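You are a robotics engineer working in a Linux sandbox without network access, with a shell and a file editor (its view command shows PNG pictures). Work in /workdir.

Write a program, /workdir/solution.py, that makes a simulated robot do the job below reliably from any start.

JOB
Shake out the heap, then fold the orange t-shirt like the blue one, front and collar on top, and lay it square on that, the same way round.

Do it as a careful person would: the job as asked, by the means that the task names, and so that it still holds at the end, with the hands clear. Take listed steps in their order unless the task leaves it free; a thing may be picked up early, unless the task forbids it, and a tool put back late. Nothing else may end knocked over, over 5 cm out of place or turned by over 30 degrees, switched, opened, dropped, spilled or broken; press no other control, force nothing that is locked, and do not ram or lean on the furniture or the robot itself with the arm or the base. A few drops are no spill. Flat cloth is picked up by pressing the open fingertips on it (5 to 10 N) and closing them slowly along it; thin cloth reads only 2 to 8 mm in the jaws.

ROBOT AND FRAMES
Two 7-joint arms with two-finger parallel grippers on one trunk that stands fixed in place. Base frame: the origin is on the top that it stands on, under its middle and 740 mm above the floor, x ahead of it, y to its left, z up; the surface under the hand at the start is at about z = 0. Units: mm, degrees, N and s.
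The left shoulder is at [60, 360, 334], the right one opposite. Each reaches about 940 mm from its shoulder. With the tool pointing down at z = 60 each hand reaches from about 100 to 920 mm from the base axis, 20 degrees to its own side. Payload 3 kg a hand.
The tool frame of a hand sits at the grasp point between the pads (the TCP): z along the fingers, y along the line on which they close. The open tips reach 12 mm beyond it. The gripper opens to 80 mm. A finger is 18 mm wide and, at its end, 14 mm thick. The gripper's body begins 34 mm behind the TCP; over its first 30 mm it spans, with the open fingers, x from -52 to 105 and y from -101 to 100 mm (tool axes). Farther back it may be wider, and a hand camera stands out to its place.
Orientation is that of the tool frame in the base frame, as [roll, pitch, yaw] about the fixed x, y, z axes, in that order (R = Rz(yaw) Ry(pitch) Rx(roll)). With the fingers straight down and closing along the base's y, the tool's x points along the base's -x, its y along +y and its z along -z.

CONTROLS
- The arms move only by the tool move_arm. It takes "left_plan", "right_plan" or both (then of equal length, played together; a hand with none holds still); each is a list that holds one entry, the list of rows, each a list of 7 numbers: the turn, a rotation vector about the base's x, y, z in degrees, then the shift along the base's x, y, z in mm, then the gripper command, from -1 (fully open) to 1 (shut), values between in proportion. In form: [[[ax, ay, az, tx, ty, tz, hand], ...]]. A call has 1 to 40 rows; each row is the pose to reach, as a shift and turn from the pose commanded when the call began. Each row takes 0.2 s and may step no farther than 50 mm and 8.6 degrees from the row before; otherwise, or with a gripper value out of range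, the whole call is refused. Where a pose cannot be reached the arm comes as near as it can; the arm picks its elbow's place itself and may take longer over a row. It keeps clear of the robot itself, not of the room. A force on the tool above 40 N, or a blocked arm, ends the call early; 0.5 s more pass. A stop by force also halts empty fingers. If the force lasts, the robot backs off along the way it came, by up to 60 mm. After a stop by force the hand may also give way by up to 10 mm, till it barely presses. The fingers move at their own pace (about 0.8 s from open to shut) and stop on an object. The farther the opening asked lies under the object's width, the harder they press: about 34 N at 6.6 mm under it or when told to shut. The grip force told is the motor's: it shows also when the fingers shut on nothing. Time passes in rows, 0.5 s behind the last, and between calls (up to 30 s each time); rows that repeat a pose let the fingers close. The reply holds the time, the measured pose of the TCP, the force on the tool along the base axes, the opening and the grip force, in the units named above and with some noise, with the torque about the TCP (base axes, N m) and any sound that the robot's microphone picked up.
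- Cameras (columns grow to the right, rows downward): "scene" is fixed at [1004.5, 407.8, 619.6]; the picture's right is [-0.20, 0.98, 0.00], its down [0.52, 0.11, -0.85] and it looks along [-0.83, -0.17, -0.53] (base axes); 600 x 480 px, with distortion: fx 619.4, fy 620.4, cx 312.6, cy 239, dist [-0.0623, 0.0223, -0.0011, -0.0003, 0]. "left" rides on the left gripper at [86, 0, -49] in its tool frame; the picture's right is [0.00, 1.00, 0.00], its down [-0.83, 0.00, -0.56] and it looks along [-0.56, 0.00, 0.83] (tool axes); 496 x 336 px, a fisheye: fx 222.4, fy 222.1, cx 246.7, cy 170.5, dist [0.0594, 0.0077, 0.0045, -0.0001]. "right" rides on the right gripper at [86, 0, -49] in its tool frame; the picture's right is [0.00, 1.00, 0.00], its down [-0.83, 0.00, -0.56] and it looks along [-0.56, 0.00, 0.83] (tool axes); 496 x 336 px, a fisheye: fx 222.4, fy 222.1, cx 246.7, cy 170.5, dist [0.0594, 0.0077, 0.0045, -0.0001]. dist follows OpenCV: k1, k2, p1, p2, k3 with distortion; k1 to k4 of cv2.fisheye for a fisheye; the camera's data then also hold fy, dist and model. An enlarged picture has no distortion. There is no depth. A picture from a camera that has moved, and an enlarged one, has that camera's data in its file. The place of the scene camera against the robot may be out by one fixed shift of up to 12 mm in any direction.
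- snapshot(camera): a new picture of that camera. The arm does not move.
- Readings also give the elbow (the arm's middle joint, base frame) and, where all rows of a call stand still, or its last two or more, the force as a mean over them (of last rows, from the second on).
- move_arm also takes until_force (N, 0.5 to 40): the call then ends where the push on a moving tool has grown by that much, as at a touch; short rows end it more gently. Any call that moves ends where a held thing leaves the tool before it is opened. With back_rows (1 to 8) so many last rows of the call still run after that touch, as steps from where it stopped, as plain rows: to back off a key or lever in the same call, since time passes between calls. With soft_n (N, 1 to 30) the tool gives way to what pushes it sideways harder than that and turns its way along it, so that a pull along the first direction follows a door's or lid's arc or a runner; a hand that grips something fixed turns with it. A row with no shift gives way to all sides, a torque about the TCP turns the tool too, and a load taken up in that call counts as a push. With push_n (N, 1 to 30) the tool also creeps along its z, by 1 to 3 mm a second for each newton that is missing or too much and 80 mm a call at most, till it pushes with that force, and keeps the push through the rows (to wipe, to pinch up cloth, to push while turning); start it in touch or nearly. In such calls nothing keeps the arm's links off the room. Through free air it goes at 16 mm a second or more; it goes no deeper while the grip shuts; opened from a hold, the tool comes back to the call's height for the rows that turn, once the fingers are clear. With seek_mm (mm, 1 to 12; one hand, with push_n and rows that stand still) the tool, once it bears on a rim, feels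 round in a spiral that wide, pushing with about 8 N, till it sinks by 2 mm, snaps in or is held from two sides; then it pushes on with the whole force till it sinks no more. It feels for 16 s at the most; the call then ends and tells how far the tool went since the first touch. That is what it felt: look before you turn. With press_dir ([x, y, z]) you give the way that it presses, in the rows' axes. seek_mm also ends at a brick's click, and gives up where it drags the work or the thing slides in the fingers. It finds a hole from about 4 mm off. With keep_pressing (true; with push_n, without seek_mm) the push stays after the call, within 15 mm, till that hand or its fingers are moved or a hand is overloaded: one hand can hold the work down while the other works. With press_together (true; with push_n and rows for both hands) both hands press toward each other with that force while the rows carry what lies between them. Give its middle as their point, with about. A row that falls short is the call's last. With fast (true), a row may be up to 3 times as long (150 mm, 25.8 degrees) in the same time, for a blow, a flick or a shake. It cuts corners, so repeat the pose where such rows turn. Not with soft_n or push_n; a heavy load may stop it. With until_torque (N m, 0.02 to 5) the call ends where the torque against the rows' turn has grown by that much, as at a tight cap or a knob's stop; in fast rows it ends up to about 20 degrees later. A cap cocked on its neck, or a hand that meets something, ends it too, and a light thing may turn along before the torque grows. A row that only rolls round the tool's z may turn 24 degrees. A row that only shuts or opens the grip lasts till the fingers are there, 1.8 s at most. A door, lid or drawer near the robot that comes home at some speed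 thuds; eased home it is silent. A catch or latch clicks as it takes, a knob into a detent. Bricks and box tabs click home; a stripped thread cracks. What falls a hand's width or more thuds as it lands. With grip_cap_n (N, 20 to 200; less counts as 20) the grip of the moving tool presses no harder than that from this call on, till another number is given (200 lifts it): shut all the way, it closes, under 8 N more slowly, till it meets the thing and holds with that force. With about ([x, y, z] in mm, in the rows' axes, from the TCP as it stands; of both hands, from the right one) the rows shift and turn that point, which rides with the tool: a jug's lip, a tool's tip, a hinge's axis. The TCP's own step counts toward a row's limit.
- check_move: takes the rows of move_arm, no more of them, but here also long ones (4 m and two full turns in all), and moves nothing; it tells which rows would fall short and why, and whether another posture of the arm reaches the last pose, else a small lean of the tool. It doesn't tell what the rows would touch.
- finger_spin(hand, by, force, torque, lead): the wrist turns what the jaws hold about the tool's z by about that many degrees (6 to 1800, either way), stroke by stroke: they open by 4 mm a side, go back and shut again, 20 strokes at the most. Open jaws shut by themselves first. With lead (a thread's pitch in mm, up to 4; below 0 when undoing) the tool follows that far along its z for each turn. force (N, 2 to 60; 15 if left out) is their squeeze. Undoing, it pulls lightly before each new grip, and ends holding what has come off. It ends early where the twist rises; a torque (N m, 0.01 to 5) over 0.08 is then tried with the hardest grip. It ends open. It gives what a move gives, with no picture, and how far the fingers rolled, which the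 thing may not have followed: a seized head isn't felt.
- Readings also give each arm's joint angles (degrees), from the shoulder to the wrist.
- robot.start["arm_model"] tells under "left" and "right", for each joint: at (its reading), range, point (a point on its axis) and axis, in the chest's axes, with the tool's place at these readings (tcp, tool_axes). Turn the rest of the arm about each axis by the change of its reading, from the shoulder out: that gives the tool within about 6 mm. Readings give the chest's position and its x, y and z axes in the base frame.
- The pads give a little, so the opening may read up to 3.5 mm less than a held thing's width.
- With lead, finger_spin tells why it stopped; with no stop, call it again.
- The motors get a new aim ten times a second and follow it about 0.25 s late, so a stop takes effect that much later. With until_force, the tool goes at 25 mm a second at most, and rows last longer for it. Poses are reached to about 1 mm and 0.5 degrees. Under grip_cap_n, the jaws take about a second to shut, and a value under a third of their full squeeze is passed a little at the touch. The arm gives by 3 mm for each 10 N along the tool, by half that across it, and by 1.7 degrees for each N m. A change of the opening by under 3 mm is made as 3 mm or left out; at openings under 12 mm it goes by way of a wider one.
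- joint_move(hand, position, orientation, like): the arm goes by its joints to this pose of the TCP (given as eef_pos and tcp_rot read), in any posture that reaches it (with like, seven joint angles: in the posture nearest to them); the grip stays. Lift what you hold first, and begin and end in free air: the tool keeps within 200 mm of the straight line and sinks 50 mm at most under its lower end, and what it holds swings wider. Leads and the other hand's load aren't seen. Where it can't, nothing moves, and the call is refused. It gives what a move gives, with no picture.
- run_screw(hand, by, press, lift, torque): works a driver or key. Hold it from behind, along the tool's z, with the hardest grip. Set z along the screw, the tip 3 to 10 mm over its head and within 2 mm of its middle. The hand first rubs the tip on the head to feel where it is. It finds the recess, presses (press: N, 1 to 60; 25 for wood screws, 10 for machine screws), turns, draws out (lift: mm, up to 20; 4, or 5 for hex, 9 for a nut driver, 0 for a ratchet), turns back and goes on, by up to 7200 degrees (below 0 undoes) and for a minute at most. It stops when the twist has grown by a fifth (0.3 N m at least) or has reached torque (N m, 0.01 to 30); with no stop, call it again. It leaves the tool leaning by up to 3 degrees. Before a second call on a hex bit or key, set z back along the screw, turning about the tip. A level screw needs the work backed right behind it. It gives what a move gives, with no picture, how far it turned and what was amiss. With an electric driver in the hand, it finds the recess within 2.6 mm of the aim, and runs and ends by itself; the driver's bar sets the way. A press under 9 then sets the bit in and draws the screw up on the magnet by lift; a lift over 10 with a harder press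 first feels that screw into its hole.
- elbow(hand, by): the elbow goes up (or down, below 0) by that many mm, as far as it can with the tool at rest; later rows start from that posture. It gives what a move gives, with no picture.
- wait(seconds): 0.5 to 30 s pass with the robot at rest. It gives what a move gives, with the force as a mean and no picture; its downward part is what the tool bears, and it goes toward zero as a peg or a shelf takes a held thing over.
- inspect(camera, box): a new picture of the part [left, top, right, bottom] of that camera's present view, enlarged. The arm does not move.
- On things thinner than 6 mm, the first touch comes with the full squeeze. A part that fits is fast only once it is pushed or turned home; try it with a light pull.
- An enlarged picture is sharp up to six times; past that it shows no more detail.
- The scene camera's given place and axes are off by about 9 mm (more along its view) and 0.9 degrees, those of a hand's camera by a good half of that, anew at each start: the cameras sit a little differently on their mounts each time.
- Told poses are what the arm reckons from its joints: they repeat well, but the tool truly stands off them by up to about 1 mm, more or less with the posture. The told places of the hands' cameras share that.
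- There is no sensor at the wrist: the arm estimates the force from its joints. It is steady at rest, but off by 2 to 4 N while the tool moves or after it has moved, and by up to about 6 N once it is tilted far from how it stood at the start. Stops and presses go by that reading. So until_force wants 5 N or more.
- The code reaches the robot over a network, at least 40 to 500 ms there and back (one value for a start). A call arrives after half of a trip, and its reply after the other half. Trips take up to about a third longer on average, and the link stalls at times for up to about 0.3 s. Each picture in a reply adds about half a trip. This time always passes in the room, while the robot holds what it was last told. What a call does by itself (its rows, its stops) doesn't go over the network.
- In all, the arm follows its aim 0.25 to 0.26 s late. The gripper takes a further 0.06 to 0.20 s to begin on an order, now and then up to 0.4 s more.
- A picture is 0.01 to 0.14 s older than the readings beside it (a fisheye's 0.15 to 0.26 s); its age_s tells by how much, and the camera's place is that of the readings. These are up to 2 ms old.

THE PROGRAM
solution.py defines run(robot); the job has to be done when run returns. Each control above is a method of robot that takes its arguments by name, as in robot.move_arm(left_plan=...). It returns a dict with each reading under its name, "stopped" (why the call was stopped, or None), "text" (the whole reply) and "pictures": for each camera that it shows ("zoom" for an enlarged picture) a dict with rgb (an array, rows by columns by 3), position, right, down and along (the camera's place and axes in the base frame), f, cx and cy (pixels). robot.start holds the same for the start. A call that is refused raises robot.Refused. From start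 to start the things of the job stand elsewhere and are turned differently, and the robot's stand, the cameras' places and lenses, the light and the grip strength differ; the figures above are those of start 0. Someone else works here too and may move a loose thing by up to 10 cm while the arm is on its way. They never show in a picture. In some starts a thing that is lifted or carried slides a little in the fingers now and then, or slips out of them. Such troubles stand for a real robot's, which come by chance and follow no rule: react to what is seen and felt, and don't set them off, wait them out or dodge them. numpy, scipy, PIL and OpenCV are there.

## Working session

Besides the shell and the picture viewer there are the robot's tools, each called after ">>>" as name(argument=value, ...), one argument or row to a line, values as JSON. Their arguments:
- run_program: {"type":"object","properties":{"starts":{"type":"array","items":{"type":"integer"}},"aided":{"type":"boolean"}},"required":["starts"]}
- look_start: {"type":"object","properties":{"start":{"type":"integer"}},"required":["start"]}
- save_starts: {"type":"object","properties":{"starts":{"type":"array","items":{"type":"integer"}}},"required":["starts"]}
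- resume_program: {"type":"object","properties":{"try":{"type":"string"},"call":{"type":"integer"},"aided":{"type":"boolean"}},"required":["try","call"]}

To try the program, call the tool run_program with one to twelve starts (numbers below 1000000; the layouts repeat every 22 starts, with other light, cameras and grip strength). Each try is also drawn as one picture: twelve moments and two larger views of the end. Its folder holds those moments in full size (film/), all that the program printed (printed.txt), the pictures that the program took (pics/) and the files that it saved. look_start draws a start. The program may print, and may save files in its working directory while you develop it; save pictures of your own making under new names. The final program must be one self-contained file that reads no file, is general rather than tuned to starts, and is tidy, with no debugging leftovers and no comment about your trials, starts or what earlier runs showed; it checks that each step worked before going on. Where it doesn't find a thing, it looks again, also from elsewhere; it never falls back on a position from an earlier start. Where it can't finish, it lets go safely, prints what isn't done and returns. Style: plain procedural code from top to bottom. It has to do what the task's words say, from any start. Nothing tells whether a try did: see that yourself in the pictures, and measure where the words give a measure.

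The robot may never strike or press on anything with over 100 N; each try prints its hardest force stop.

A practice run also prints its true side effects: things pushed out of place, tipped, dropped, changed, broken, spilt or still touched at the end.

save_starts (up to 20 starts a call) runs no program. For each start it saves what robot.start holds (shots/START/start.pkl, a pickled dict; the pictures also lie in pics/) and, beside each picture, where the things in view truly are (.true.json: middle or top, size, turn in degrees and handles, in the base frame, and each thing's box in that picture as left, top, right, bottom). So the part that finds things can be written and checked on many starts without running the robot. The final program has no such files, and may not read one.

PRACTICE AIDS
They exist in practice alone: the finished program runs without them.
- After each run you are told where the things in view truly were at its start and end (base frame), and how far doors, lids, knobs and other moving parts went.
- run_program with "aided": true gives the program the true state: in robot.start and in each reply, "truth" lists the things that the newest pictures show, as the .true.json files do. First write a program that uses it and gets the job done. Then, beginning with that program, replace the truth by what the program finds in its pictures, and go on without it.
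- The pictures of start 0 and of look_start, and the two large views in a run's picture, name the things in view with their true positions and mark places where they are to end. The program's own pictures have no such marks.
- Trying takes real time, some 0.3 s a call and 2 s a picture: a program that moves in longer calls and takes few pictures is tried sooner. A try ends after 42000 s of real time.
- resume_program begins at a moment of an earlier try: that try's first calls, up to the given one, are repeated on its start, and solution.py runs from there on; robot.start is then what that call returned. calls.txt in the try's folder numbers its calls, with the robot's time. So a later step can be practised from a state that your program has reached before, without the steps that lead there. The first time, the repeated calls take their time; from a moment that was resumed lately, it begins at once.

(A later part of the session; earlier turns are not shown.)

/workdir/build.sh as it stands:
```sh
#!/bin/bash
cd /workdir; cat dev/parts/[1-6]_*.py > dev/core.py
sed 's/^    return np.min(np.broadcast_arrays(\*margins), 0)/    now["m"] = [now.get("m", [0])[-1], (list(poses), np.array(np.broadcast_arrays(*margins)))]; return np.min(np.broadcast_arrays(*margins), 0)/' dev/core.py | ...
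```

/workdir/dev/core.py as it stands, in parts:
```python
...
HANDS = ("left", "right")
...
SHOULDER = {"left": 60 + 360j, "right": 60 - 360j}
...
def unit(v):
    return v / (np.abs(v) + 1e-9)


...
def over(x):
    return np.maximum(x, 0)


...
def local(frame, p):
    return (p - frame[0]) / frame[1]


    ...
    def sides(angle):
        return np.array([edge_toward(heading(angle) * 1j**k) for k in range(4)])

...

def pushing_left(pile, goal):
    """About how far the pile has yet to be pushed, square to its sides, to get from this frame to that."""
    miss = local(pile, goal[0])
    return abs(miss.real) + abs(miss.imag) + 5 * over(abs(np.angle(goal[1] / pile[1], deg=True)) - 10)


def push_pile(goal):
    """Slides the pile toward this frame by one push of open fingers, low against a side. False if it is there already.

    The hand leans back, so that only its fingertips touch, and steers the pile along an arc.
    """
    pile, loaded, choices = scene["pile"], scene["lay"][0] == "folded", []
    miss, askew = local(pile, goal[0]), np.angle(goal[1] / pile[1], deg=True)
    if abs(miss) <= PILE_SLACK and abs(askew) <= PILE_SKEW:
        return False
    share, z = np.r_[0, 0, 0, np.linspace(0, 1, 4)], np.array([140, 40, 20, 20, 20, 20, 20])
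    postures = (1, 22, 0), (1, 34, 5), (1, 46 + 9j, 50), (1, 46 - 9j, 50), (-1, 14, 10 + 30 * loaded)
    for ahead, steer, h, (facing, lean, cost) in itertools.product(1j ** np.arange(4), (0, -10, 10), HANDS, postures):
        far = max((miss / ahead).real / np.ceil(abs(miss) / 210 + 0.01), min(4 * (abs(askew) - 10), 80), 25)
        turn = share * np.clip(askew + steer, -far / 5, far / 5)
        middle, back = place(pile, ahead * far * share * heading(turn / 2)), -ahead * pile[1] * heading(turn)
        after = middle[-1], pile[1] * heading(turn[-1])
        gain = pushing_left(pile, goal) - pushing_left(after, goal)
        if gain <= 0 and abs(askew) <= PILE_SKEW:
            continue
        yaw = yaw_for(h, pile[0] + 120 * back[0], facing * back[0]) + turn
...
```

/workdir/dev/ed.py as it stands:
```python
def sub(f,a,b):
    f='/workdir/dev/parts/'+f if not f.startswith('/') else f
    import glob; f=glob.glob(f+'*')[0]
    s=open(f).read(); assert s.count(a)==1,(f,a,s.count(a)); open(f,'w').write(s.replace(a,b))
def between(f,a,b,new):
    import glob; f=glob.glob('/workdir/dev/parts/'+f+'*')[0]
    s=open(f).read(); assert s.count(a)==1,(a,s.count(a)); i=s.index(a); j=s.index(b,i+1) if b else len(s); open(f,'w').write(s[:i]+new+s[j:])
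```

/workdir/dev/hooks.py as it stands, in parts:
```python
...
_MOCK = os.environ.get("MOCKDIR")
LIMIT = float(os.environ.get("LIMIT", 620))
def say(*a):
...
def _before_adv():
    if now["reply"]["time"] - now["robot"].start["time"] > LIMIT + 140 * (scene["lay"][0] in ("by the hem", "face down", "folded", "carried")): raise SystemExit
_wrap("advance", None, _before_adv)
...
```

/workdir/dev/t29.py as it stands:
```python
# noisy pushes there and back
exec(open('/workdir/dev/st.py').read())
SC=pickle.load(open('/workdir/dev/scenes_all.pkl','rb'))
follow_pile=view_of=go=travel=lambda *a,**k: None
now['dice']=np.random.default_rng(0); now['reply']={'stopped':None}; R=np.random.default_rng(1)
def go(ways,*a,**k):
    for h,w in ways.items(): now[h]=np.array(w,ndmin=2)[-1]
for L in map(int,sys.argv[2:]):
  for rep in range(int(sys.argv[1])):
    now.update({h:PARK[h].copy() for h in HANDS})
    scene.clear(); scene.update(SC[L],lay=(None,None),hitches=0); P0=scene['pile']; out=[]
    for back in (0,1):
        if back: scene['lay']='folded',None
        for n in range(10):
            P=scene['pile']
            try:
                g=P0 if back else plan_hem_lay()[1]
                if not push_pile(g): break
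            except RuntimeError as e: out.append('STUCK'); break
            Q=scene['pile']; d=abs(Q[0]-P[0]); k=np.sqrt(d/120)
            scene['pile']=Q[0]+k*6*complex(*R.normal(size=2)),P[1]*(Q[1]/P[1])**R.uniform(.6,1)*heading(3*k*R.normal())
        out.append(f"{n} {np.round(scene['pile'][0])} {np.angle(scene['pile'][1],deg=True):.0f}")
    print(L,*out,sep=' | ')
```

```bash
cd /workdir && cat > /tmp/e.py <<'E'
exec(open('/workdir/dev/ed.py').read())
between('4_','def pushing_left(','def push_pile','''def pushing_left(pile, goal):
    """About how far the pile has yet to be pushed, square to its sides. A push from close by an arm counts for more."""
    miss = local(pile, goal[0])
    legs = np.array([miss.real, 1j * miss.imag]) * pile[1]
    cramped = np.minimum(*(abs(goal[0] - 150 * unit(legs) - s) for s in SHOULDER.values())) < 270
    return abs(legs) @ (1 + 3 * cramped) + 5 * over(abs(np.angle(goal[1] / pile[1], deg=True)) - 10)


''')
sub('4_','(0, -10, 10), HANDS','(0, -7, 7, -14, 14), HANDS')
E
python /tmp/e.py && ./build.sh && time (python dev/t29.py 10 17 > /tmp/o1 &  python dev/t29.py 4 2 1 > /tmp/o2; wait); cat /tmp/o1 /tmp/o2
```

```text
1501 dev/core.py
17 | 2 (590-210j) 152 | 2 (363-541j) 146
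17 | 2 (568-216j) 157 | 2 (364-533j) 144
17 | 2 (549-194j) 156 | 2 (357-532j) 148
17 | 2 (568-214j) 150 | 2 (371-538j) 140
17 | 2 (513-285j) 153 | 2 (360-545j) 142
17 | 2 (592-209j) 149 | 2 (364-539j) 135
17 | 2 (517-280j) 155 | 2 (379-539j) 145
17 | 2 (557-207j) 156 | 3 (368-531j) 144
17 | 2 (557-215j) 150 | 2 (364-537j) 152
17 | 2 (564-223j) 159 | 2 (372-538j) 149
2 | 2 (561-190j) 149 | 2 (310-498j) 138
2 | 2 (550-190j) 151 | 2 (313-493j) 136
2 | 2 (534-192j) 145 | 2 (309-492j) 139
2 | 2 (551-188j) 143 | 2 (310-491j) 136
1 | 4 (487-283j) 138 | 4 (186-561j) 153
1 | 4 (501-277j) 148 | 7 (176-562j) 153
1 | 4 (487-282j) 159 | STUCK | 6 (157-552j) 162
1 | 4 (499-289j) 153 | 5 (188-551j) 157
real	0m23.655s
user	0m42.598s
sys	0m1.744s
```

```bash
cd /workdir && sed -i 's/os.environ.get("LIMIT", 620)/os.environ.get("LIMIT", 480)/; s/LIMIT + 140 \*/LIMIT + 200 */' dev/hooks.py && ./build.sh && python dev/t25.py 069 1295 2>&1 | cut -c1-100 | tail -4
```

```text
1501 dev/core.py
1295 18 sleeve fold_hem -> False
1295 19 half turn_over -> False
folding it anew: a part of it sticks out
1295 21 folded keep_folded take_tip -> False
```

>>> run_program(
  starts=[1298,1299,1300,1301,1304,1305,1307,1311,1314,1315,1318,1319],
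)

```text
start 1298: the program ran to its end; ended at 352 s after 163 calls; force stops 0; side effects: none; picture: runs/070_start1298/film.png
truly, at the start (base frame, mm): orange t-shirt middle [400.0, 246.0, 33.0], its own corners (two of the hem, then the upper outer ends) [[334.0, 166.0, 3.0], [413.0, 207.0, 1.0], [496.0, 218.0, 4.0], [322.0, 308.0, 1.0]], the middle of its top edge [459.0, 328.0, 11.0], 23% lying open; folded blue t-shirt middle [537.0, -4.0, 30.0], turned 136.0 degrees; folded yellow t-shirt middle [536.0, -12.0, 10.0], turned 133.0 degrees
truly, at the end (base frame, mm): orange t-shirt middle [538.0, 5.0, 56.0], its own corners (two of the hem, then the upper outer ends) [[538.0, -83.0, 45.0], [491.0, -10.0, 50.0], [523.0, -3.0, 62.0], [499.0, -30.0, 51.0]], the middle of its top edge [455.0, -81.0, 33.0], 31% lying open; folded blue t-shirt middle [538.0, -6.0, 30.0], turned 136.0 degrees

start 1299: the program ran to its end; ended at 486 s after 251 calls; force stops 3, the hardest at 46 N; side effects: toddler pile was pushed out of place; picture: runs/070_start1299/film.png
truly, at the start (base frame, mm): orange t-shirt middle [390.0, -398.0, 33.0], its own corners (two of the hem, then the upper outer ends) [[303.0, -340.0, 3.0], [352.0, -414.0, 1.0], [372.0, -496.0, 4.0], [444.0, -313.0, 1.0]], the middle of its top edge [478.0, -447.0, 11.0], 23% lying open; folded blue t-shirt middle [181.0, -566.0, 30.0], turned 58.0 degrees; folded yellow t-shirt middle [171.0, -570.0, 10.0], turned 56.0 degrees
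truly, at the end (base frame, mm): orange t-shirt middle [181.0, 48.0, 15.0], its own corners (two of the hem, then the upper outer ends) [[290.0, 194.0, 2.0], [294.0, -98.0, 2.0], [161.0, -99.0, 24.0], [160.0, 198.0, 7.0]], the middle of its top edge [198.0, 38.0, 9.0], 45% lying open; folded blue t-shirt middle [324.0, -320.0, 30.0], turned 110.0 degrees; folded yellow t-shirt middle [316.0, -322.0, 10.0], turned 110.0 degrees

start 1300: the program ran to its end; ended at 678 s after 311 calls; force stops 0; side effects: toddler pile was pushed out of place; toddler tee is still touched; picture: runs/070_start1300/film.png
truly, at the start (base frame, mm): orange t-shirt middle [556.0, -365.0, 33.0], its own corners (two of the hem, then the upper outer ends) [[458.0, -330.0, 3.0], [523.0, -391.0, 1.0], [562.0, -465.0, 4.0], [587.0, -270.0, 1.0]], the middle of its top edge [653.0, -393.0, 11.0], 23% lying open; folded blue t-shirt middle [311.0, -499.0, 30.0], turned 44.0 degrees; folded yellow t-shirt middle [303.0, -498.0, 10.0], turned 41.0 degrees
truly, at the end (base frame, mm): orange t-shirt middle [358.0, 154.0, 19.0], its own corners (two of the hem, then the upper outer ends) [[404.0, 265.0, 34.0], [269.0, 176.0, 2.0], [287.0, -21.0, 2.0], [436.0, 198.0, 1.0]], the middle of its top edge [323.0, 199.0, 39.0], 29% lying open; folded yellow t-shirt middle [542.0, -188.0, 10.0], turned 50.0 degrees; folded blue t-shirt middle [549.0, -187.0, 30.0], turned 51.0 degrees

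start 1301: the program ran to its end; ended at 518 s after 210 calls; force stops 0; side effects: toddler pile was pushed out of place; toddler tee is still touched; picture: runs/070_start1301/film.png
truly, at the start (base frame, mm): orange t-shirt middle [188.0, 156.0, 33.0], its own corners (two of the hem, then the upper outer ends) [[152.0, 58.0, 3.0], [213.0, 123.0, 1.0], [288.0, 161.0, 4.0], [93.0, 189.0, 1.0]], the middle of its top edge [216.0, 253.0, 11.0], 23% lying open; folded blue t-shirt middle [394.0, 12.0, 30.0], turned 151.0 degrees; folded yellow t-shirt middle [398.0, 2.0, 10.0], turned 148.0 degrees
truly, at the end (base frame, mm): orange t-shirt middle [496.0, 19.0, 58.0], its own corners (two of the hem, then the upper outer ends) [[468.0, -47.0, 42.0], [421.0, -18.0, 42.0], [485.0, -46.0, 54.0], [582.0, 4.0, 73.0]], the middle of its top edge [422.0, -66.0, 42.0], 24% lying open; folded blue t-shirt middle [477.0, 2.0, 30.0], turned 134.0 degrees; folded yellow t-shirt middle [474.0, -3.0, 10.0], turned 133.0 degrees

start 1304: the program ran to its end; ended at 414 s after 172 calls; force stops 0; side effects: none; picture: runs/070_start1304/film.png
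truly, at the start (base frame, mm): orange t-shirt middle [367.0, 222.0, 33.0], its own corners (two of the hem, then the upper outer ends) [[318.0, 130.0, 3.0], [387.0, 186.0, 1.0], [467.0, 213.0, 4.0], [278.0, 268.0, 1.0]], the middle of its top edge [409.0, 314.0, 11.0], 23% lying open; folded blue t-shirt middle [513.0, -7.0, 30.0], turned 146.0 degrees; folded yellow t-shirt middle [517.0, -17.0, 10.0], turned 144.0 degrees
truly, at the end (base frame, mm): orange t-shirt middle [522.0, 18.0, 57.0], its own corners (two of the hem, then the upper outer ends) [[515.0, -73.0, 58.0], [459.0, -37.0, 59.0], [515.0, -16.0, 60.0], [519.0, -19.0, 46.0]], the middle of its top edge [488.0, -74.0, 44.0], 27% lying open; folded blue t-shirt middle [516.0, 3.0, 30.0], turned 152.0 degrees

start 1305: the program ran to its end; ended at 494 s after 248 calls; force stops 0; side effects: toddler pile was pushed out of place; picture: runs/070_start1305/film.png
truly, at the start (base frame, mm): orange t-shirt middle [332.0, 256.0, 33.0], its own corners (two of the hem, then the upper outer ends) [[314.0, 153.0, 3.0], [362.0, 228.0, 1.0], [429.0, 279.0, 4.0], [232.0, 271.0, 1.0]], the middle of its top edge [342.0, 357.0, 11.0], 23% lying open; folded blue t-shirt middle [431.0, -3.0, 30.0], turned 133.0 degrees; folded yellow t-shirt middle [431.0, -10.0, 10.0], turned 131.0 degrees
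truly, at the end (base frame, mm): orange t-shirt middle [268.0, -7.0, 15.0], its own corners (two of the hem, then the upper outer ends) [[381.0, 142.0, 1.0], [378.0, -133.0, 12.0], [223.0, -139.0, 7.0], [238.0, 140.0, 17.0]], the middle of its top edge [286.0, -35.0, 6.0], 48% lying open; folded blue t-shirt middle [548.0, 107.0, 30.0], turned 145.0 degrees; folded yellow t-shirt middle [552.0, 98.0, 10.0], turned 143.0 degrees

start 1307: the program ran to its end; ended at 413 s after 166 calls; force stops 0; side effects: none; picture: runs/070_start1307/film.png
truly, at the start (base frame, mm): orange t-shirt middle [316.0, 286.0, 33.0], its own corners (two of the hem, then the upper outer ends) [[266.0, 194.0, 3.0], [336.0, 249.0, 1.0], [415.0, 276.0, 4.0], [227.0, 332.0, 1.0]], the middle of its top edge [358.0, 378.0, 11.0], 23% lying open; folded blue t-shirt middle [419.0, 40.0, 30.0], turned 118.0 degrees; folded yellow t-shirt middle [419.0, 36.0, 10.0], turned 115.0 degrees
truly, at the end (base frame, mm): orange t-shirt middle [448.0, 50.0, 57.0], its own corners (two of the hem, then the upper outer ends) [[404.0, -29.0, 49.0], [364.0, 62.0, 47.0], [437.0, 96.0, 49.0], [420.0, 44.0, 50.0]], the middle of its top edge [351.0, -8.0, 42.0], 29% lying open; folded blue t-shirt middle [436.0, 40.0, 30.0], turned 117.0 degrees

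start 1311: the program ran to its end; ended at 431 s after 214 calls; force stops 0; side effects: none; picture: runs/070_start1311/film.png
truly, at the start (base frame, mm): orange t-shirt middle [413.0, 271.0, 33.0], its own corners (two of the hem, then the upper outer ends) [[374.0, 175.0, 3.0], [437.0, 238.0, 1.0], [513.0, 273.0, 4.0], [320.0, 307.0, 1.0]], the middle of its top edge [445.0, 367.0, 11.0], 23% lying open; folded blue t-shirt middle [573.0, 39.0, 30.0], turned 124.0 degrees; folded yellow t-shirt middle [573.0, 33.0, 10.0], turned 121.0 degrees
truly, at the end (base frame, mm): orange t-shirt middle [591.0, 47.0, 58.0], its own corners (two of the hem, then the upper outer ends) [[564.0, -9.0, 58.0], [520.0, 81.0, 51.0], [560.0, 23.0, 56.0], [613.0, 26.0, 63.0]], the middle of its top edge [496.0, -25.0, 43.0], 31% lying open; folded blue t-shirt middle [576.0, 39.0, 30.0], turned 124.0 degrees

start 1314: the program ran to its end; ended at 423 s after 205 calls; force stops 0; side effects: none; picture: runs/070_start1314/film.png
truly, at the start (base frame, mm): orange t-shirt middle [477.0, 292.0, 33.0], its own corners (two of the hem, then the upper outer ends) [[452.0, 192.0, 3.0], [505.0, 263.0, 1.0], [576.0, 308.0, 4.0], [379.0, 315.0, 1.0]], the middle of its top edge [495.0, 392.0, 11.0], 23% lying open; folded blue t-shirt middle [607.0, 86.0, 30.0], turned 120.0 degrees; folded yellow t-shirt middle [606.0, 81.0, 10.0], turned 118.0 degrees
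truly, at the end (base frame, mm): orange t-shirt middle [619.0, 95.0, 59.0], its own corners (two of the hem, then the upper outer ends) [[604.0, 27.0, 47.0], [567.0, 114.0, 42.0], [618.0, 99.0, 70.0], [615.0, 73.0, 49.0]], the middle of its top edge [513.0, 38.0, 36.0], 29% lying open; folded blue t-shirt middle [608.0, 85.0, 30.0], turned 121.0 degrees

start 1315: the program ran to its end; ended at 566 s after 263 calls; force stops 0; side effects: toddler pile was pushed out of place; toddler tee is still touched; picture: runs/070_start1315/film.png
truly, at the start (base frame, mm): orange t-shirt middle [537.0, -342.0, 33.0], its own corners (two of the hem, then the upper outer ends) [[450.0, -286.0, 3.0], [499.0, -360.0, 1.0], [520.0, -441.0, 4.0], [590.0, -257.0, 1.0]], the middle of its top edge [625.0, -391.0, 11.0], 23% lying open; folded blue t-shirt middle [363.0, -539.0, 30.0], turned 47.0 degrees; folded yellow t-shirt middle [354.0, -538.0, 10.0], turned 44.0 degrees
truly, at the end (base frame, mm): orange t-shirt middle [316.0, 26.0, 34.0], its own corners (two of the hem, then the upper outer ends) [[351.0, 165.0, 26.0], [321.0, 156.0, 10.0], [337.0, 13.0, 1.0], [355.0, 37.0, 26.0]], the middle of its top edge [324.0, -124.0, 8.0], 21% lying open; folded blue t-shirt middle [521.0, -280.0, 30.0], turned 65.0 degrees; folded yellow t-shirt middle [513.0, -285.0, 10.0], turned 63.0 degrees

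start 1318: the program ran to its end; ended at 627 s after 303 calls; force stops 0; side effects: none; picture: runs/070_start1318/film.png
truly, at the start (base frame, mm): orange t-shirt middle [479.0, 327.0, 33.0], its own corners (two of the hem, then the upper outer ends) [[437.0, 232.0, 3.0], [502.0, 293.0, 1.0], [579.0, 326.0, 4.0], [386.0, 366.0, 1.0]], the middle of its top edge [513.0, 422.0, 11.0], 23% lying open; folded blue t-shirt middle [661.0, 159.0, 30.0], turned 139.0 degrees; folded yellow t-shirt middle [661.0, 150.0, 10.0], turned 136.0 degrees
truly, at the end (base frame, mm): orange t-shirt middle [664.0, 171.0, 56.0], its own corners (two of the hem, then the upper outer ends) [[659.0, 107.0, 42.0], [587.0, 159.0, 44.0], [672.0, 208.0, 48.0], [647.0, 113.0, 58.0]], the middle of its top edge [577.0, 92.0, 21.0], 29% lying open; folded blue t-shirt middle [663.0, 165.0, 30.0], turned 140.0 degrees

start 1319: the program ran to its end; ended at 301 s after 146 calls; force stops 0; side effects: none; picture: runs/070_start1319/film.png
truly, at the start (base frame, mm): orange t-shirt middle [396.0, 310.0, 33.0], its own corners (two of the hem, then the upper outer ends) [[327.0, 232.0, 3.0], [407.0, 270.0, 1.0], [491.0, 278.0, 4.0], [320.0, 375.0, 1.0]], the middle of its top edge [458.0, 389.0, 11.0], 23% lying open; folded blue t-shirt middle [574.0, 134.0, 30.0], turned 138.0 degrees; folded yellow t-shirt middle [574.0, 126.0, 10.0], turned 136.0 degrees
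truly, at the end (base frame, mm): orange t-shirt middle [578.0, 142.0, 58.0], its own corners (two of the hem, then the upper outer ends) [[562.0, 67.0, 50.0], [511.0, 107.0, 46.0], [540.0, 166.0, 49.0], [582.0, 135.0, 62.0]], the middle of its top edge [504.0, 52.0, 36.0], 28% lying open; folded blue t-shirt middle [574.0, 134.0, 30.0], turned 138.0 degrees
```

```bash
cd /workdir; ls -d runs/070_*; ls -la --time-style=full-iso runs/070_* | head -40
```

```text
runs/070_start1298
runs/070_start1299
runs/070_start1300
runs/070_start1301
runs/070_start1304
runs/070_start1305
runs/070_start1307
runs/070_start1311
runs/070_start1314
runs/070_start1315
runs/070_start1318
runs/070_start1319
runs/070_start1298:
total 10972
drwxr-xr-x   4 agent agent    4096 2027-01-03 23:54:37.268797345 +0000 .
drwxr-xr-x 292 agent agent   12288 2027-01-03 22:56:05.376649219 +0000 ..
-rw-r--r--   1 agent agent    3275 1970-01-01 00:00:00.000000000 +0000 calls.txt
drwxr-xr-x   2 agent agent    4096 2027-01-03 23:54:37.200797342 +0000 film
-rw-r--r--   1 agent agent 1366180 1970-01-01 00:00:00.000000000 +0000 film.png
-rw-r--r--   1 agent agent    4675 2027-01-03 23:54:15.899225193 +0000 log.txt
-rw-r--r--   1 agent agent 1001943 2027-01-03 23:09:41.203974663 +0000 m_03.pkl
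-rw-r--r--   1 agent agent 1001943 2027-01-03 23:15:24.276265507 +0000 m_04.pkl
drwxr-xr-x   2 agent agent    4096 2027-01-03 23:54:15.875724136 +0000 pics
-rw-r--r--   1 agent agent       0 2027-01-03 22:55:29.759308653 +0000 printed.txt
-rw-r--r--   1 agent agent  501456 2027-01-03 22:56:14.725504315 +0000 s_01.pkl
-rw-r--r--   1 agent agent  501511 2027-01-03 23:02:45.159625945 +0000 s_02.pkl
-rw-r--r--   1 agent agent  501579 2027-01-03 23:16:54.899344956 +0000 s_05.pkl
-rw-r--r--   1 agent agent  501578 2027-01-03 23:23:03.704289525 +0000 s_06.pkl
-rw-r--r--   1 agent agent  501599 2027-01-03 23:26:57.950622541 +0000 s_07.pkl
-rw-r--r--   1 agent agent  501599 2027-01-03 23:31:24.419074784 +0000 s_08.pkl
-rw-r--r--   1 agent agent  501599 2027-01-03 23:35:25.266492612 +0000 s_09.pkl
-rw-r--r--   1 agent agent  501599 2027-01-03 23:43:26.756385750 +0000 s_10.pkl
-rw-r--r--   1 agent agent  501599 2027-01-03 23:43:46.402447832 +0000 s_11.pkl
-rw-r--r--   1 agent agent  501541 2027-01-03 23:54:12.972930850 +0000 s_12.pkl
-rw-r--r--   1 agent agent   85376 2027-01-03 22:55:29.457707687 +0000 solution.py
-rw-r--r--   1 agent agent  159970 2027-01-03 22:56:15.928649664 +0000 v_01.png
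-rw-r--r--   1 agent agent  115046 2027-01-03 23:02:45.177484908 +0000 v_02.png
-rw-r--r--   1 agent agent  131416 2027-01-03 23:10:35.652685926 +0000 v_03.png
-rw-r--r--   1 agent agent  133998 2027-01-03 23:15:24.296698101 +0000 v_04.png
-rw-r--r--   1 agent agent  154293 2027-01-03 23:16:55.360701942 +0000 v_05.png
-rw-r--r--   1 agent agent  153051 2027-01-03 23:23:03.820717483 +0000 v_06.png
-rw-r--r--   1 agent agent  160010 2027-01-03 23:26:58.124727365 +0000 v_07.png
-rw-r--r--   1 agent agent  154804 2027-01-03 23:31:24.468738599 +0000 v_08.png
-rw-r--r--   1 agent agent  158005 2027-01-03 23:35:25.372748760 +0000 v_09.png
-rw-r--r--   1 agent agent  137383 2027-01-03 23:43:26.789051443 +0000 v_10.png
-rw-r--r--   1 agent agent  140489 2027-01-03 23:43:46.436769894 +0000 v_11.png
-rw-r--r--   1 agent agent  138677 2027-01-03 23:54:12.976796320 +0000 v_12.png
-rw-r--r--   1 agent agent  346306 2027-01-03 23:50:50.504787781 +0000 x_01hang.png
-rw-r--r--   1 agent agent  340060 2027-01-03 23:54:14.464796383 +0000 x_02done.png
-rw-r--r--   1 agent agent  239792 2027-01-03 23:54:15.896796444 +0000 z_12.png

runs/070_start1299:
```

```bash
cd /workdir; cat dev/parts/1_head.py dev/parts/2_*.py
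```

```text
"""Shakes out the orange t-shirt, folds it like the blue one and lays it square on that.

The shirt is shaken and passed from tip to tip till it hangs by its sleeves, and is then laid face down by its hem.
Its sides are folded across the back and its hem up to the collar. Both hands take it by that fold and lay it on the
pile, front and collar on top. A pile that is in the way, or out of one hand's reach, is slid aside for the work and
back afterwards. Every step is chosen from a new picture; a shirt that does not lie neatly is shaken out again.

Places on the table are complex numbers, x + iy in mm. A frame is a pair (origin, direction).
A pose of a hand is [x, y, z, yaw, lean x, lean y, opening]: at yaw 0 the fingers close along y with
the camera on the robot's side, and the wrist leans by so many degrees toward x and y.
"""
import itertools

import cv2
import numpy as np
from scipy.optimize import least_squares
from scipy.spatial import ConvexHull
from scipy.spatial.transform import Rotation

HANDS = ("left", "right")
OTHER = {"left": "right", "right": "left"}
SIDE = {"left": 1, "right": -1}
SHOULDER = {"left": 60 + 360j, "right": 60 - 360j}
SHOULDER_Z, UPPER_ARM, FOREARM = 334, 327, 393
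CAMERA = np.array([86.0, 0, -49])
PARK = {h: np.array([460, 570 * SIDE[h], 340, -50 * SIDE[h], 0, 0, 80.0]) for h in HANDS}
# Balls (x, y, z, radius) that enclose a hand, in its tool frame, and the trunk, in the base frame.
HAND_BALLS = np.array([[0, y, -68, 36] for y in (-70, -35, 0, 35, 70)]
                      + [[0, 0, z, r] for z, r in ((-120, 50), (-165, 52), (-207, 58), (-245, 52))]
                      + [[86, 0, -52, 27], [0, 30, -15, 20], [0, -30, -15, 20]], float)
TRUNK_BALLS = np.array([[0, 0, z, 55 if z < 160 else 25] for z in range(30, 800, 55)], float)
# The lowest points of a shut hand, and the way in which they move as it opens.
UNDERSIDE = np.array([[0, -14, 12], [0, 14, 12], [100, 0, -34]] + [[x, y, -36] for x in (-25, 25) for y in (-90, -45, 45, 90)])
JAWS = np.sign(UNDERSIDE) * [0, 1, 0] * (UNDERSIDE[:, 2:] > 0)
# At this height of the tool its fingertips press on thin cloth but just miss the bare table.
PINCH_Z = 13.4

# Half outlines: the real part runs toward the collar, the imaginary part to the side.
TOP = [-13, -1 + 46j, -27 + 100j, -42 + 140j, -58 + 170j]
SLEEVE = [-100 + 218j, -170 + 185j, -168 + 146j]
HEM = [0, 143j, -70 + 143j]
FOLDED = [87, 94 + 43j, 64 + 84j, -84 + 77j, -95]
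COLLAR = np.array([70 - 50j, 55 - 39j, 44 - 25j, 38, 44 + 25j, 55 + 39j, 70 + 50j])
# The folded shirt's box, from its middle toward the collar, the left, the fold and the right.
FOLDED_BOX = np.array([100, 90, 100, 90])
# How far from the shirt's middle line its chest and its hem are folded and its last fold is held.
FOLD_LINE, HEM_LINE, GRIP_ASIDE = 85, 79, 69
# How far below the shirt's top its last fold, its print and its chest lie.
HALF, PRINT = 187, 137
CHEST = np.arange(-50, -151, -10)
# How far the shirt hangs down from one tip, from two tips and from its hem.
TIP_DROP, TIPS_DROP, HEM_DROP = 420, 305, 362
# How far apart the hands hold two tips at most and the hem, and how far they like to draw back with the hem.
TIPS_SPAN, HEM_SPAN, HEM_ROOM = 355, 256, 400
# What it costs, in mm of that way, to lay the neck on the pile and to move the pile.
PILE_COST, SLIDE_COST = 50, 50
# How near to its place, in mm and degrees, is near enough for the pile.
PILE_SLACK, PILE_SKEW = 22, 16
# The directions that are tried for a grip, and the outward rolls that are tried for two hands close together.
GRIP_ANGLES = 90 + np.arange(-120, 121, 15)
ROLLS = np.array(list(itertools.product((2, 6, 10, 13, 16), repeat=2))).T
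# After how many seconds a folded shirt is no longer shaken out again, and the work is given up.
LAST_START, TIME_LIMIT = 1200, 1800

CELL = 2.5
GRID = np.arange(-100, 950, CELL)[:, None] + 1j * np.arange(-850, 850, CELL)

now = {}
scene = {}


# ---------------------------------------------------------------- plane geometry

def unit(v):
    return v / (np.abs(v) + 1e-9)


def heading(degrees):
    return np.exp(1j * np.radians(degrees))


def pair_angle(v):
    """Direction of v in degrees, counted so that 90 (from the right hand to the left) is the middle."""
    return (np.angle(v, deg=True) + 90) % 360 - 90


def over(x):
    return np.maximum(x, 0)


def place(frame, local):
    return frame[0] + frame[1] * local


def local(frame, p):
    return (p - frame[0]) / frame[1]


def in_space(p, z):
    return np.stack(np.broadcast_arrays(np.real(p), np.imag(p), z), -1)


def flat(xy):
    return xy[..., 0] + 1j * xy[..., 1]


def length(v):
    return np.linalg.norm(v, axis=-1, keepdims=True) + 1e-9


def mirrored(half):
    """The whole outline, from the end of one half round to the end of the other."""
    half = np.array(half, complex)
    return np.r_[half[half.imag > 0][::-1].conj(), half]


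def convex_sides(corners):
    sides = ConvexHull(np.c_[corners.real, corners.imag]).equations
    return flat(sides), -sides[:, 2]


def outside(sides, p):
    """How far p lies outside a convex shape (below 0: inside)."""
    return ((np.asarray(p)[..., None] * sides[0].conj()).real - sides[1]).max(-1)


def off_pile(p):
    return outside(convex_sides(place(scene["pile"], mirrored(FOLDED))), p)


def height(p, slope=45):
    """Height of what cloth at p lies on; beside the pile it slopes down to the table."""
    return scene["pile_top"] * np.clip(1 - off_pile(p) / slope, 0, 1)


# ---------------------------------------------------------------- the arms

def pose(p, z, yaw, lean=0, opening=0):
    return np.stack(np.broadcast_arrays(np.real(p), np.imag(p), z, yaw, np.real(lean), np.imag(lean), opening), -1) * 1.0


def lean_of(poses):
    return flat(poses[..., 4:])


def leaning(lean):
    return Rotation.from_rotvec(in_space(1j * lean, 0).reshape(-1, 3), degrees=True)


def tool_axes(poses):
    """The tool's x, y and z as rows."""
    yaw = heading(poses[..., 3])
    upright = np.stack([in_space(-yaw, 0), in_space(1j * yaw, 0), in_space(0 * yaw, -1)], -2)
    return upright @ leaning(lean_of(poses)).inv().as_matrix().reshape(upright.shape)


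def turn_of(poses):
    return Rotation.from_matrix(tool_axes(poses).swapaxes(-1, -2))


def across(v, axis):
    v = v - (v * axis).sum(-1, keepdims=True) * axis
    return v / length(v)


def wrist(h, poses):
    """The wrist's middle and the flange, as seen from the shoulder."""
    slant = heading(abs(lean_of(poses)))
    up = in_space(unit(lean_of(poses)) * slant.imag, slant.real)
    flange = poses[..., :3] + 210 * up - in_space(SHOULDER[h], SHOULDER_Z)
    return flange - 88 * across(flange, up), flange


def elbow(middle):
    """Where the elbow stands over an arm whose wrist has this middle."""
    reach = length(middle)
    along = (UPPER_ARM**2 + reach**2 - FOREARM**2) / (2 * reach)
    return middle / reach * along + across(np.eye(3)[2], middle / reach) * np.sqrt(over(UPPER_ARM**2 - along**2))


def leaned(h, poses):
    """The poses, leaning just enough to keep the wrist in easy reach and off the trunk, and the elbow off a wall behind.

    Near the table the jaws are not tilted any farther.
    """
    tried = np.repeat(poses[..., None, :], 28, -2)
    radial, yaw, free = flat(tried) - SHOULDER[h], heading(tried[..., 3]), 1.5 * over(tried[..., 2] - 20)
    near = np.hypot(abs(radial), tried[..., 2] + 210 - SHOULDER_Z) < 620
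    lean = lean_of(tried) + np.arange(0, 56, 2) * np.where(near, unit(unit(radial) + 2), -unit(radial))
    asked, lean = lean_of(tried) / yaw, lean / yaw
    roll = np.clip(lean.real, np.minimum(asked.real, -12 - free), np.maximum(asked.real, 24 + free))
    lean = roll + 1j * np.clip(lean.imag, np.minimum(asked.imag, -free), np.maximum(asked.imag, free))
    tried[..., 4], tried[..., 5] = (lean * yaw).real, (lean * yaw).imag
    middle, flange = wrist(h, tried)
    strain = over(228 - length(middle)[..., 0]) + over(length(middle)[..., 0] - 690) + over(265 - abs(flat(flange)))
    strain += over(-(flat(elbow(middle)) / unit(flat(middle))).real - 68) + over(190 - abs(flat(middle) + SHOULDER[h]))
    return np.take_along_axis(tried, strain.round().argmin(-1)[..., None, None], -2)[..., 0, :]


def arm_balls(h, poses):
    w = wrist(h, poses)[0]
    bend = elbow(w)
    links = [bend + (w - bend) * k for k in np.linspace(0, 1, 6)] + [bend * k for k in (0, 0.35, 0.7)]
    links += [0 * w - [0, 0, down] for down in (90, 180, 270)] + [w + in_space(-60j * SIDE[h] * unit(flat(w)), 0)]
    centres = np.concatenate([poses[..., None, :3] + HAND_BALLS[:, :3] @ tool_axes(poses),
                              np.stack(links, -2) + in_space(SHOULDER[h], SHOULDER_Z)], -2)
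    return centres, np.r_[HAND_BALLS[:, 3], 84, 84, 80, 76, 70, 66, [70] * 3, 80, 80, 90, 78]


def clearance(a, b):
    apart = np.linalg.norm(a[0][..., :, None, :] - b[0][..., None, :, :], axis=-1)
    return (apart - a[1][:, None] - b[1]).min((-1, -2))


def shut_hands():
    return [h for h in HANDS if now[h][6] == 0]


def room(poses, others=None, mind_pile=True):
    """The least margin, in mm, of these poses to the arms' limits, the trunk, the pile and each other.

    Unless others tells where it is, a hand without poses is taken to hold still if shut, else to park.
    """
    others = others or {**PARK, **{h: now[h] for h in shut_hands()}}
    poses = {h: leaned(h, p) for h, p in poses.items()}
    balls = {h: arm_balls(h, poses.get(h, others[h])) for h in HANDS}
    margins = [clearance(balls["left"], balls["right"])]
    for h, p in poses.items():
        middle, flange = wrist(h, p)
        reach = length(middle)[..., 0]
        twist = SIDE[h] * (np.angle(flat(flange), deg=True) - p[..., 3]) - 45
        margins += [2 * (reach - 214), 2 * (706 - reach), 3 * (155 - abs(twist)), abs(flat(middle) + SHOULDER[h]) - 170,
                    abs(flat(flange) + SHOULDER[h] - SHOULDER[OTHER[h]]) - 195,
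                    clearance((balls[h][0], np.minimum(balls[h][1], 62)), (TRUNK_BALLS[:, :3], TRUNK_BALLS[:, 3])) - 8]
        if mind_pile and "pile" in scene:
            low = p[..., None, :3] + (UNDERSIDE + JAWS * p[..., None, 6:] / 2) @ tool_axes(p)
            margins.append(8 * (low[..., 2] - height(flat(low), 18) + 2).min(-1))
    return np.min(np.broadcast_arrays(*margins), 0)


def yaw_for(h, p, direction):
    """The yaw of this direction, counted from the middle of what the hand can turn to at p."""
    middle = np.angle(p - SHOULDER[h], deg=True) - 45 * SIDE[h]
    return middle + np.angle(direction / heading(middle), deg=True)


def take_bearings(hands):
    """Takes the measured poses as those from which the next rows are counted."""
    for h in hands:
        side, _, fingers = Rotation.from_euler("xyz", now["reply"][h + "_tcp_rot"], degrees=True).as_matrix().T
        lean = -unit(flat(fingers)) * np.degrees(np.arctan2(abs(flat(fingers)), -fingers[2]))
        yaw = yaw_for(h, flat(now["reply"][h + "_eef_pos"] - 210 * fingers), -flat(leaning(-lean).apply(side)[0]))
        opening = min(now["reply"][h + "_opening"], 80)
        now[h] = np.r_[now["reply"][h + "_eef_pos"], yaw, lean.real, lean.imag, opening * (opening > 20)]


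def rows_through(ways, speed):
    """Rows from the present poses through the waypoints, in steps of at most speed mm."""
    stops = {h: np.vstack([now[h], leaned(h, np.array(way, ndmin=2))]) for h, way in ways.items()}
    legs = np.array([np.diff(s, axis=0) for s in stops.values()])
    need = np.maximum(length(legs[..., :3]) / speed, length(legs[..., 3:6]) / (speed / 6))
    counts = np.ceil(need.max(0)[:, 0]).astype(int)
    rows = {}
    for h, s in stops.items():
        rows[h] = np.vstack([np.linspace(a, b, n + 1)[1:] for a, b, n in zip(s, s[1:], counts)])
        rows[h][:, 6] = np.repeat(s[1:, 6], counts)
    return rows


def go(ways, speed=45, may_stop=False, anyway=False, **options):
    """Moves the hands through their waypoints; raises RuntimeError where that does not come off."""
    rows = rows_through(rows_through(ways, speed), speed * 1.08)
    if not anyway and room(rows, now).min() < min(-8, room({h: now[h] for h in rows}, now) - 2):
        raise RuntimeError("no room for the move")
    for first in range(0, len(next(iter(rows.values()))), 40):
        plans = {}
        for h in rows:
            part = rows[h][first:first + 40]
            turns = (turn_of(part) * turn_of(now[h]).inv()).as_rotvec(degrees=True)
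            plans[h + "_plan"] = [np.c_[turns, part[:, :3] - now[h][:3], 1 - part[:, 6] / 40].tolist()]
        now["reply"] = reply = now["robot"].move_arm(**plans, **options, fast=speed > 45)
        now.update({h: rows[h][:first + 40][-1] for h in rows})
        if reply["stopped"] or any(length(now[h][:3] - reply[h + "_eef_pos"]) > 12 for h in rows):
            take_bearings(rows)
            if not may_stop:
                raise RuntimeError(reply["stopped"] or "a hand fell short")


def arc(h, start, goal):
    """Waypoints that lead round the arm's own shoulder, well above the table."""
    way = np.linspace(start, goal, 4 + int(length((goal - start)[:4])[0] / 60))
    ends = flat(way[[0, -1]]) - SHOULDER[h]
    p = SHOULDER[h] + np.linspace(*abs(ends), len(way)) * np.exp(1j * np.linspace(*np.angle(ends), len(way)))
    return np.vstack([pose(p, np.maximum(way[:, 2], 150), way[:, 3], lean_of(way), goal[6])[1:-1], goal])


def swing(h, goal):
    """Takes an empty hand to this pose by its joints, with the elbow straight above the arm."""
    w, flange = wrist(h, goal)
    reach, bearing = length(w)[0], np.angle(flat(flange), deg=True)
    raised = np.degrees(np.arcsin(w[2] / reach) + np.arccos((UPPER_ARM**2 + reach**2 - FOREARM**2) / (2 * UPPER_ARM * reach)))
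    bend = 206.7 - np.degrees(np.arccos((UPPER_ARM**2 + FOREARM**2 - reach**2) / (2 * UPPER_ARM * FOREARM)))
    joints = np.array([-SIDE[h] * bearing, 75.4 - raised, 0, bend, 0, 104.6 + raised - bend, SIDE[h] * (goal[3] - bearing)])
    try:
        now["reply"] = now["robot"].joint_move(hand=h, position=goal[:3].tolist(), like=joints.tolist(),
                                               orientation=turn_of(goal).as_euler("xyz", degrees=True).tolist())
    except now["robot"].Refused:
        return go({h: arc(h, now[h], goal)}, 100)
    take_bearings([h])
    if length(now[h][:3] - goal[:3]) > 12:
        raise RuntimeError(now["reply"]["stopped"] or "a hand fell short")


def travel(goals):
    """Takes the empty hands to these poses, in an order that keeps them apart. An empty hand with none parks."""
    def merit(order):
        places, least = dict(now), 25
        for h, goal in order:
            least = min(least, room({h: arc(h, places[h], goal)}, places).min())
            places[h] = goal
        return least - 3 * len(order)

    moves = [(h, leaned(h, goals.get(h, PARK[h]))) for h in HANDS if h not in shut_hands()]
    moves = sorted(((h, goal) for h, goal in moves if length((goal - now[h])[:6]) > 8), key=lambda m: m[0] in goals)
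    orders = [moves, moves[::-1]]
    orders += [[(h, PARK[h]) for h, _ in order[-count:]] + order for order in orders for count in (1, 2)]
    for h, goal in max(orders, key=merit):
        swing(h, goal)
```

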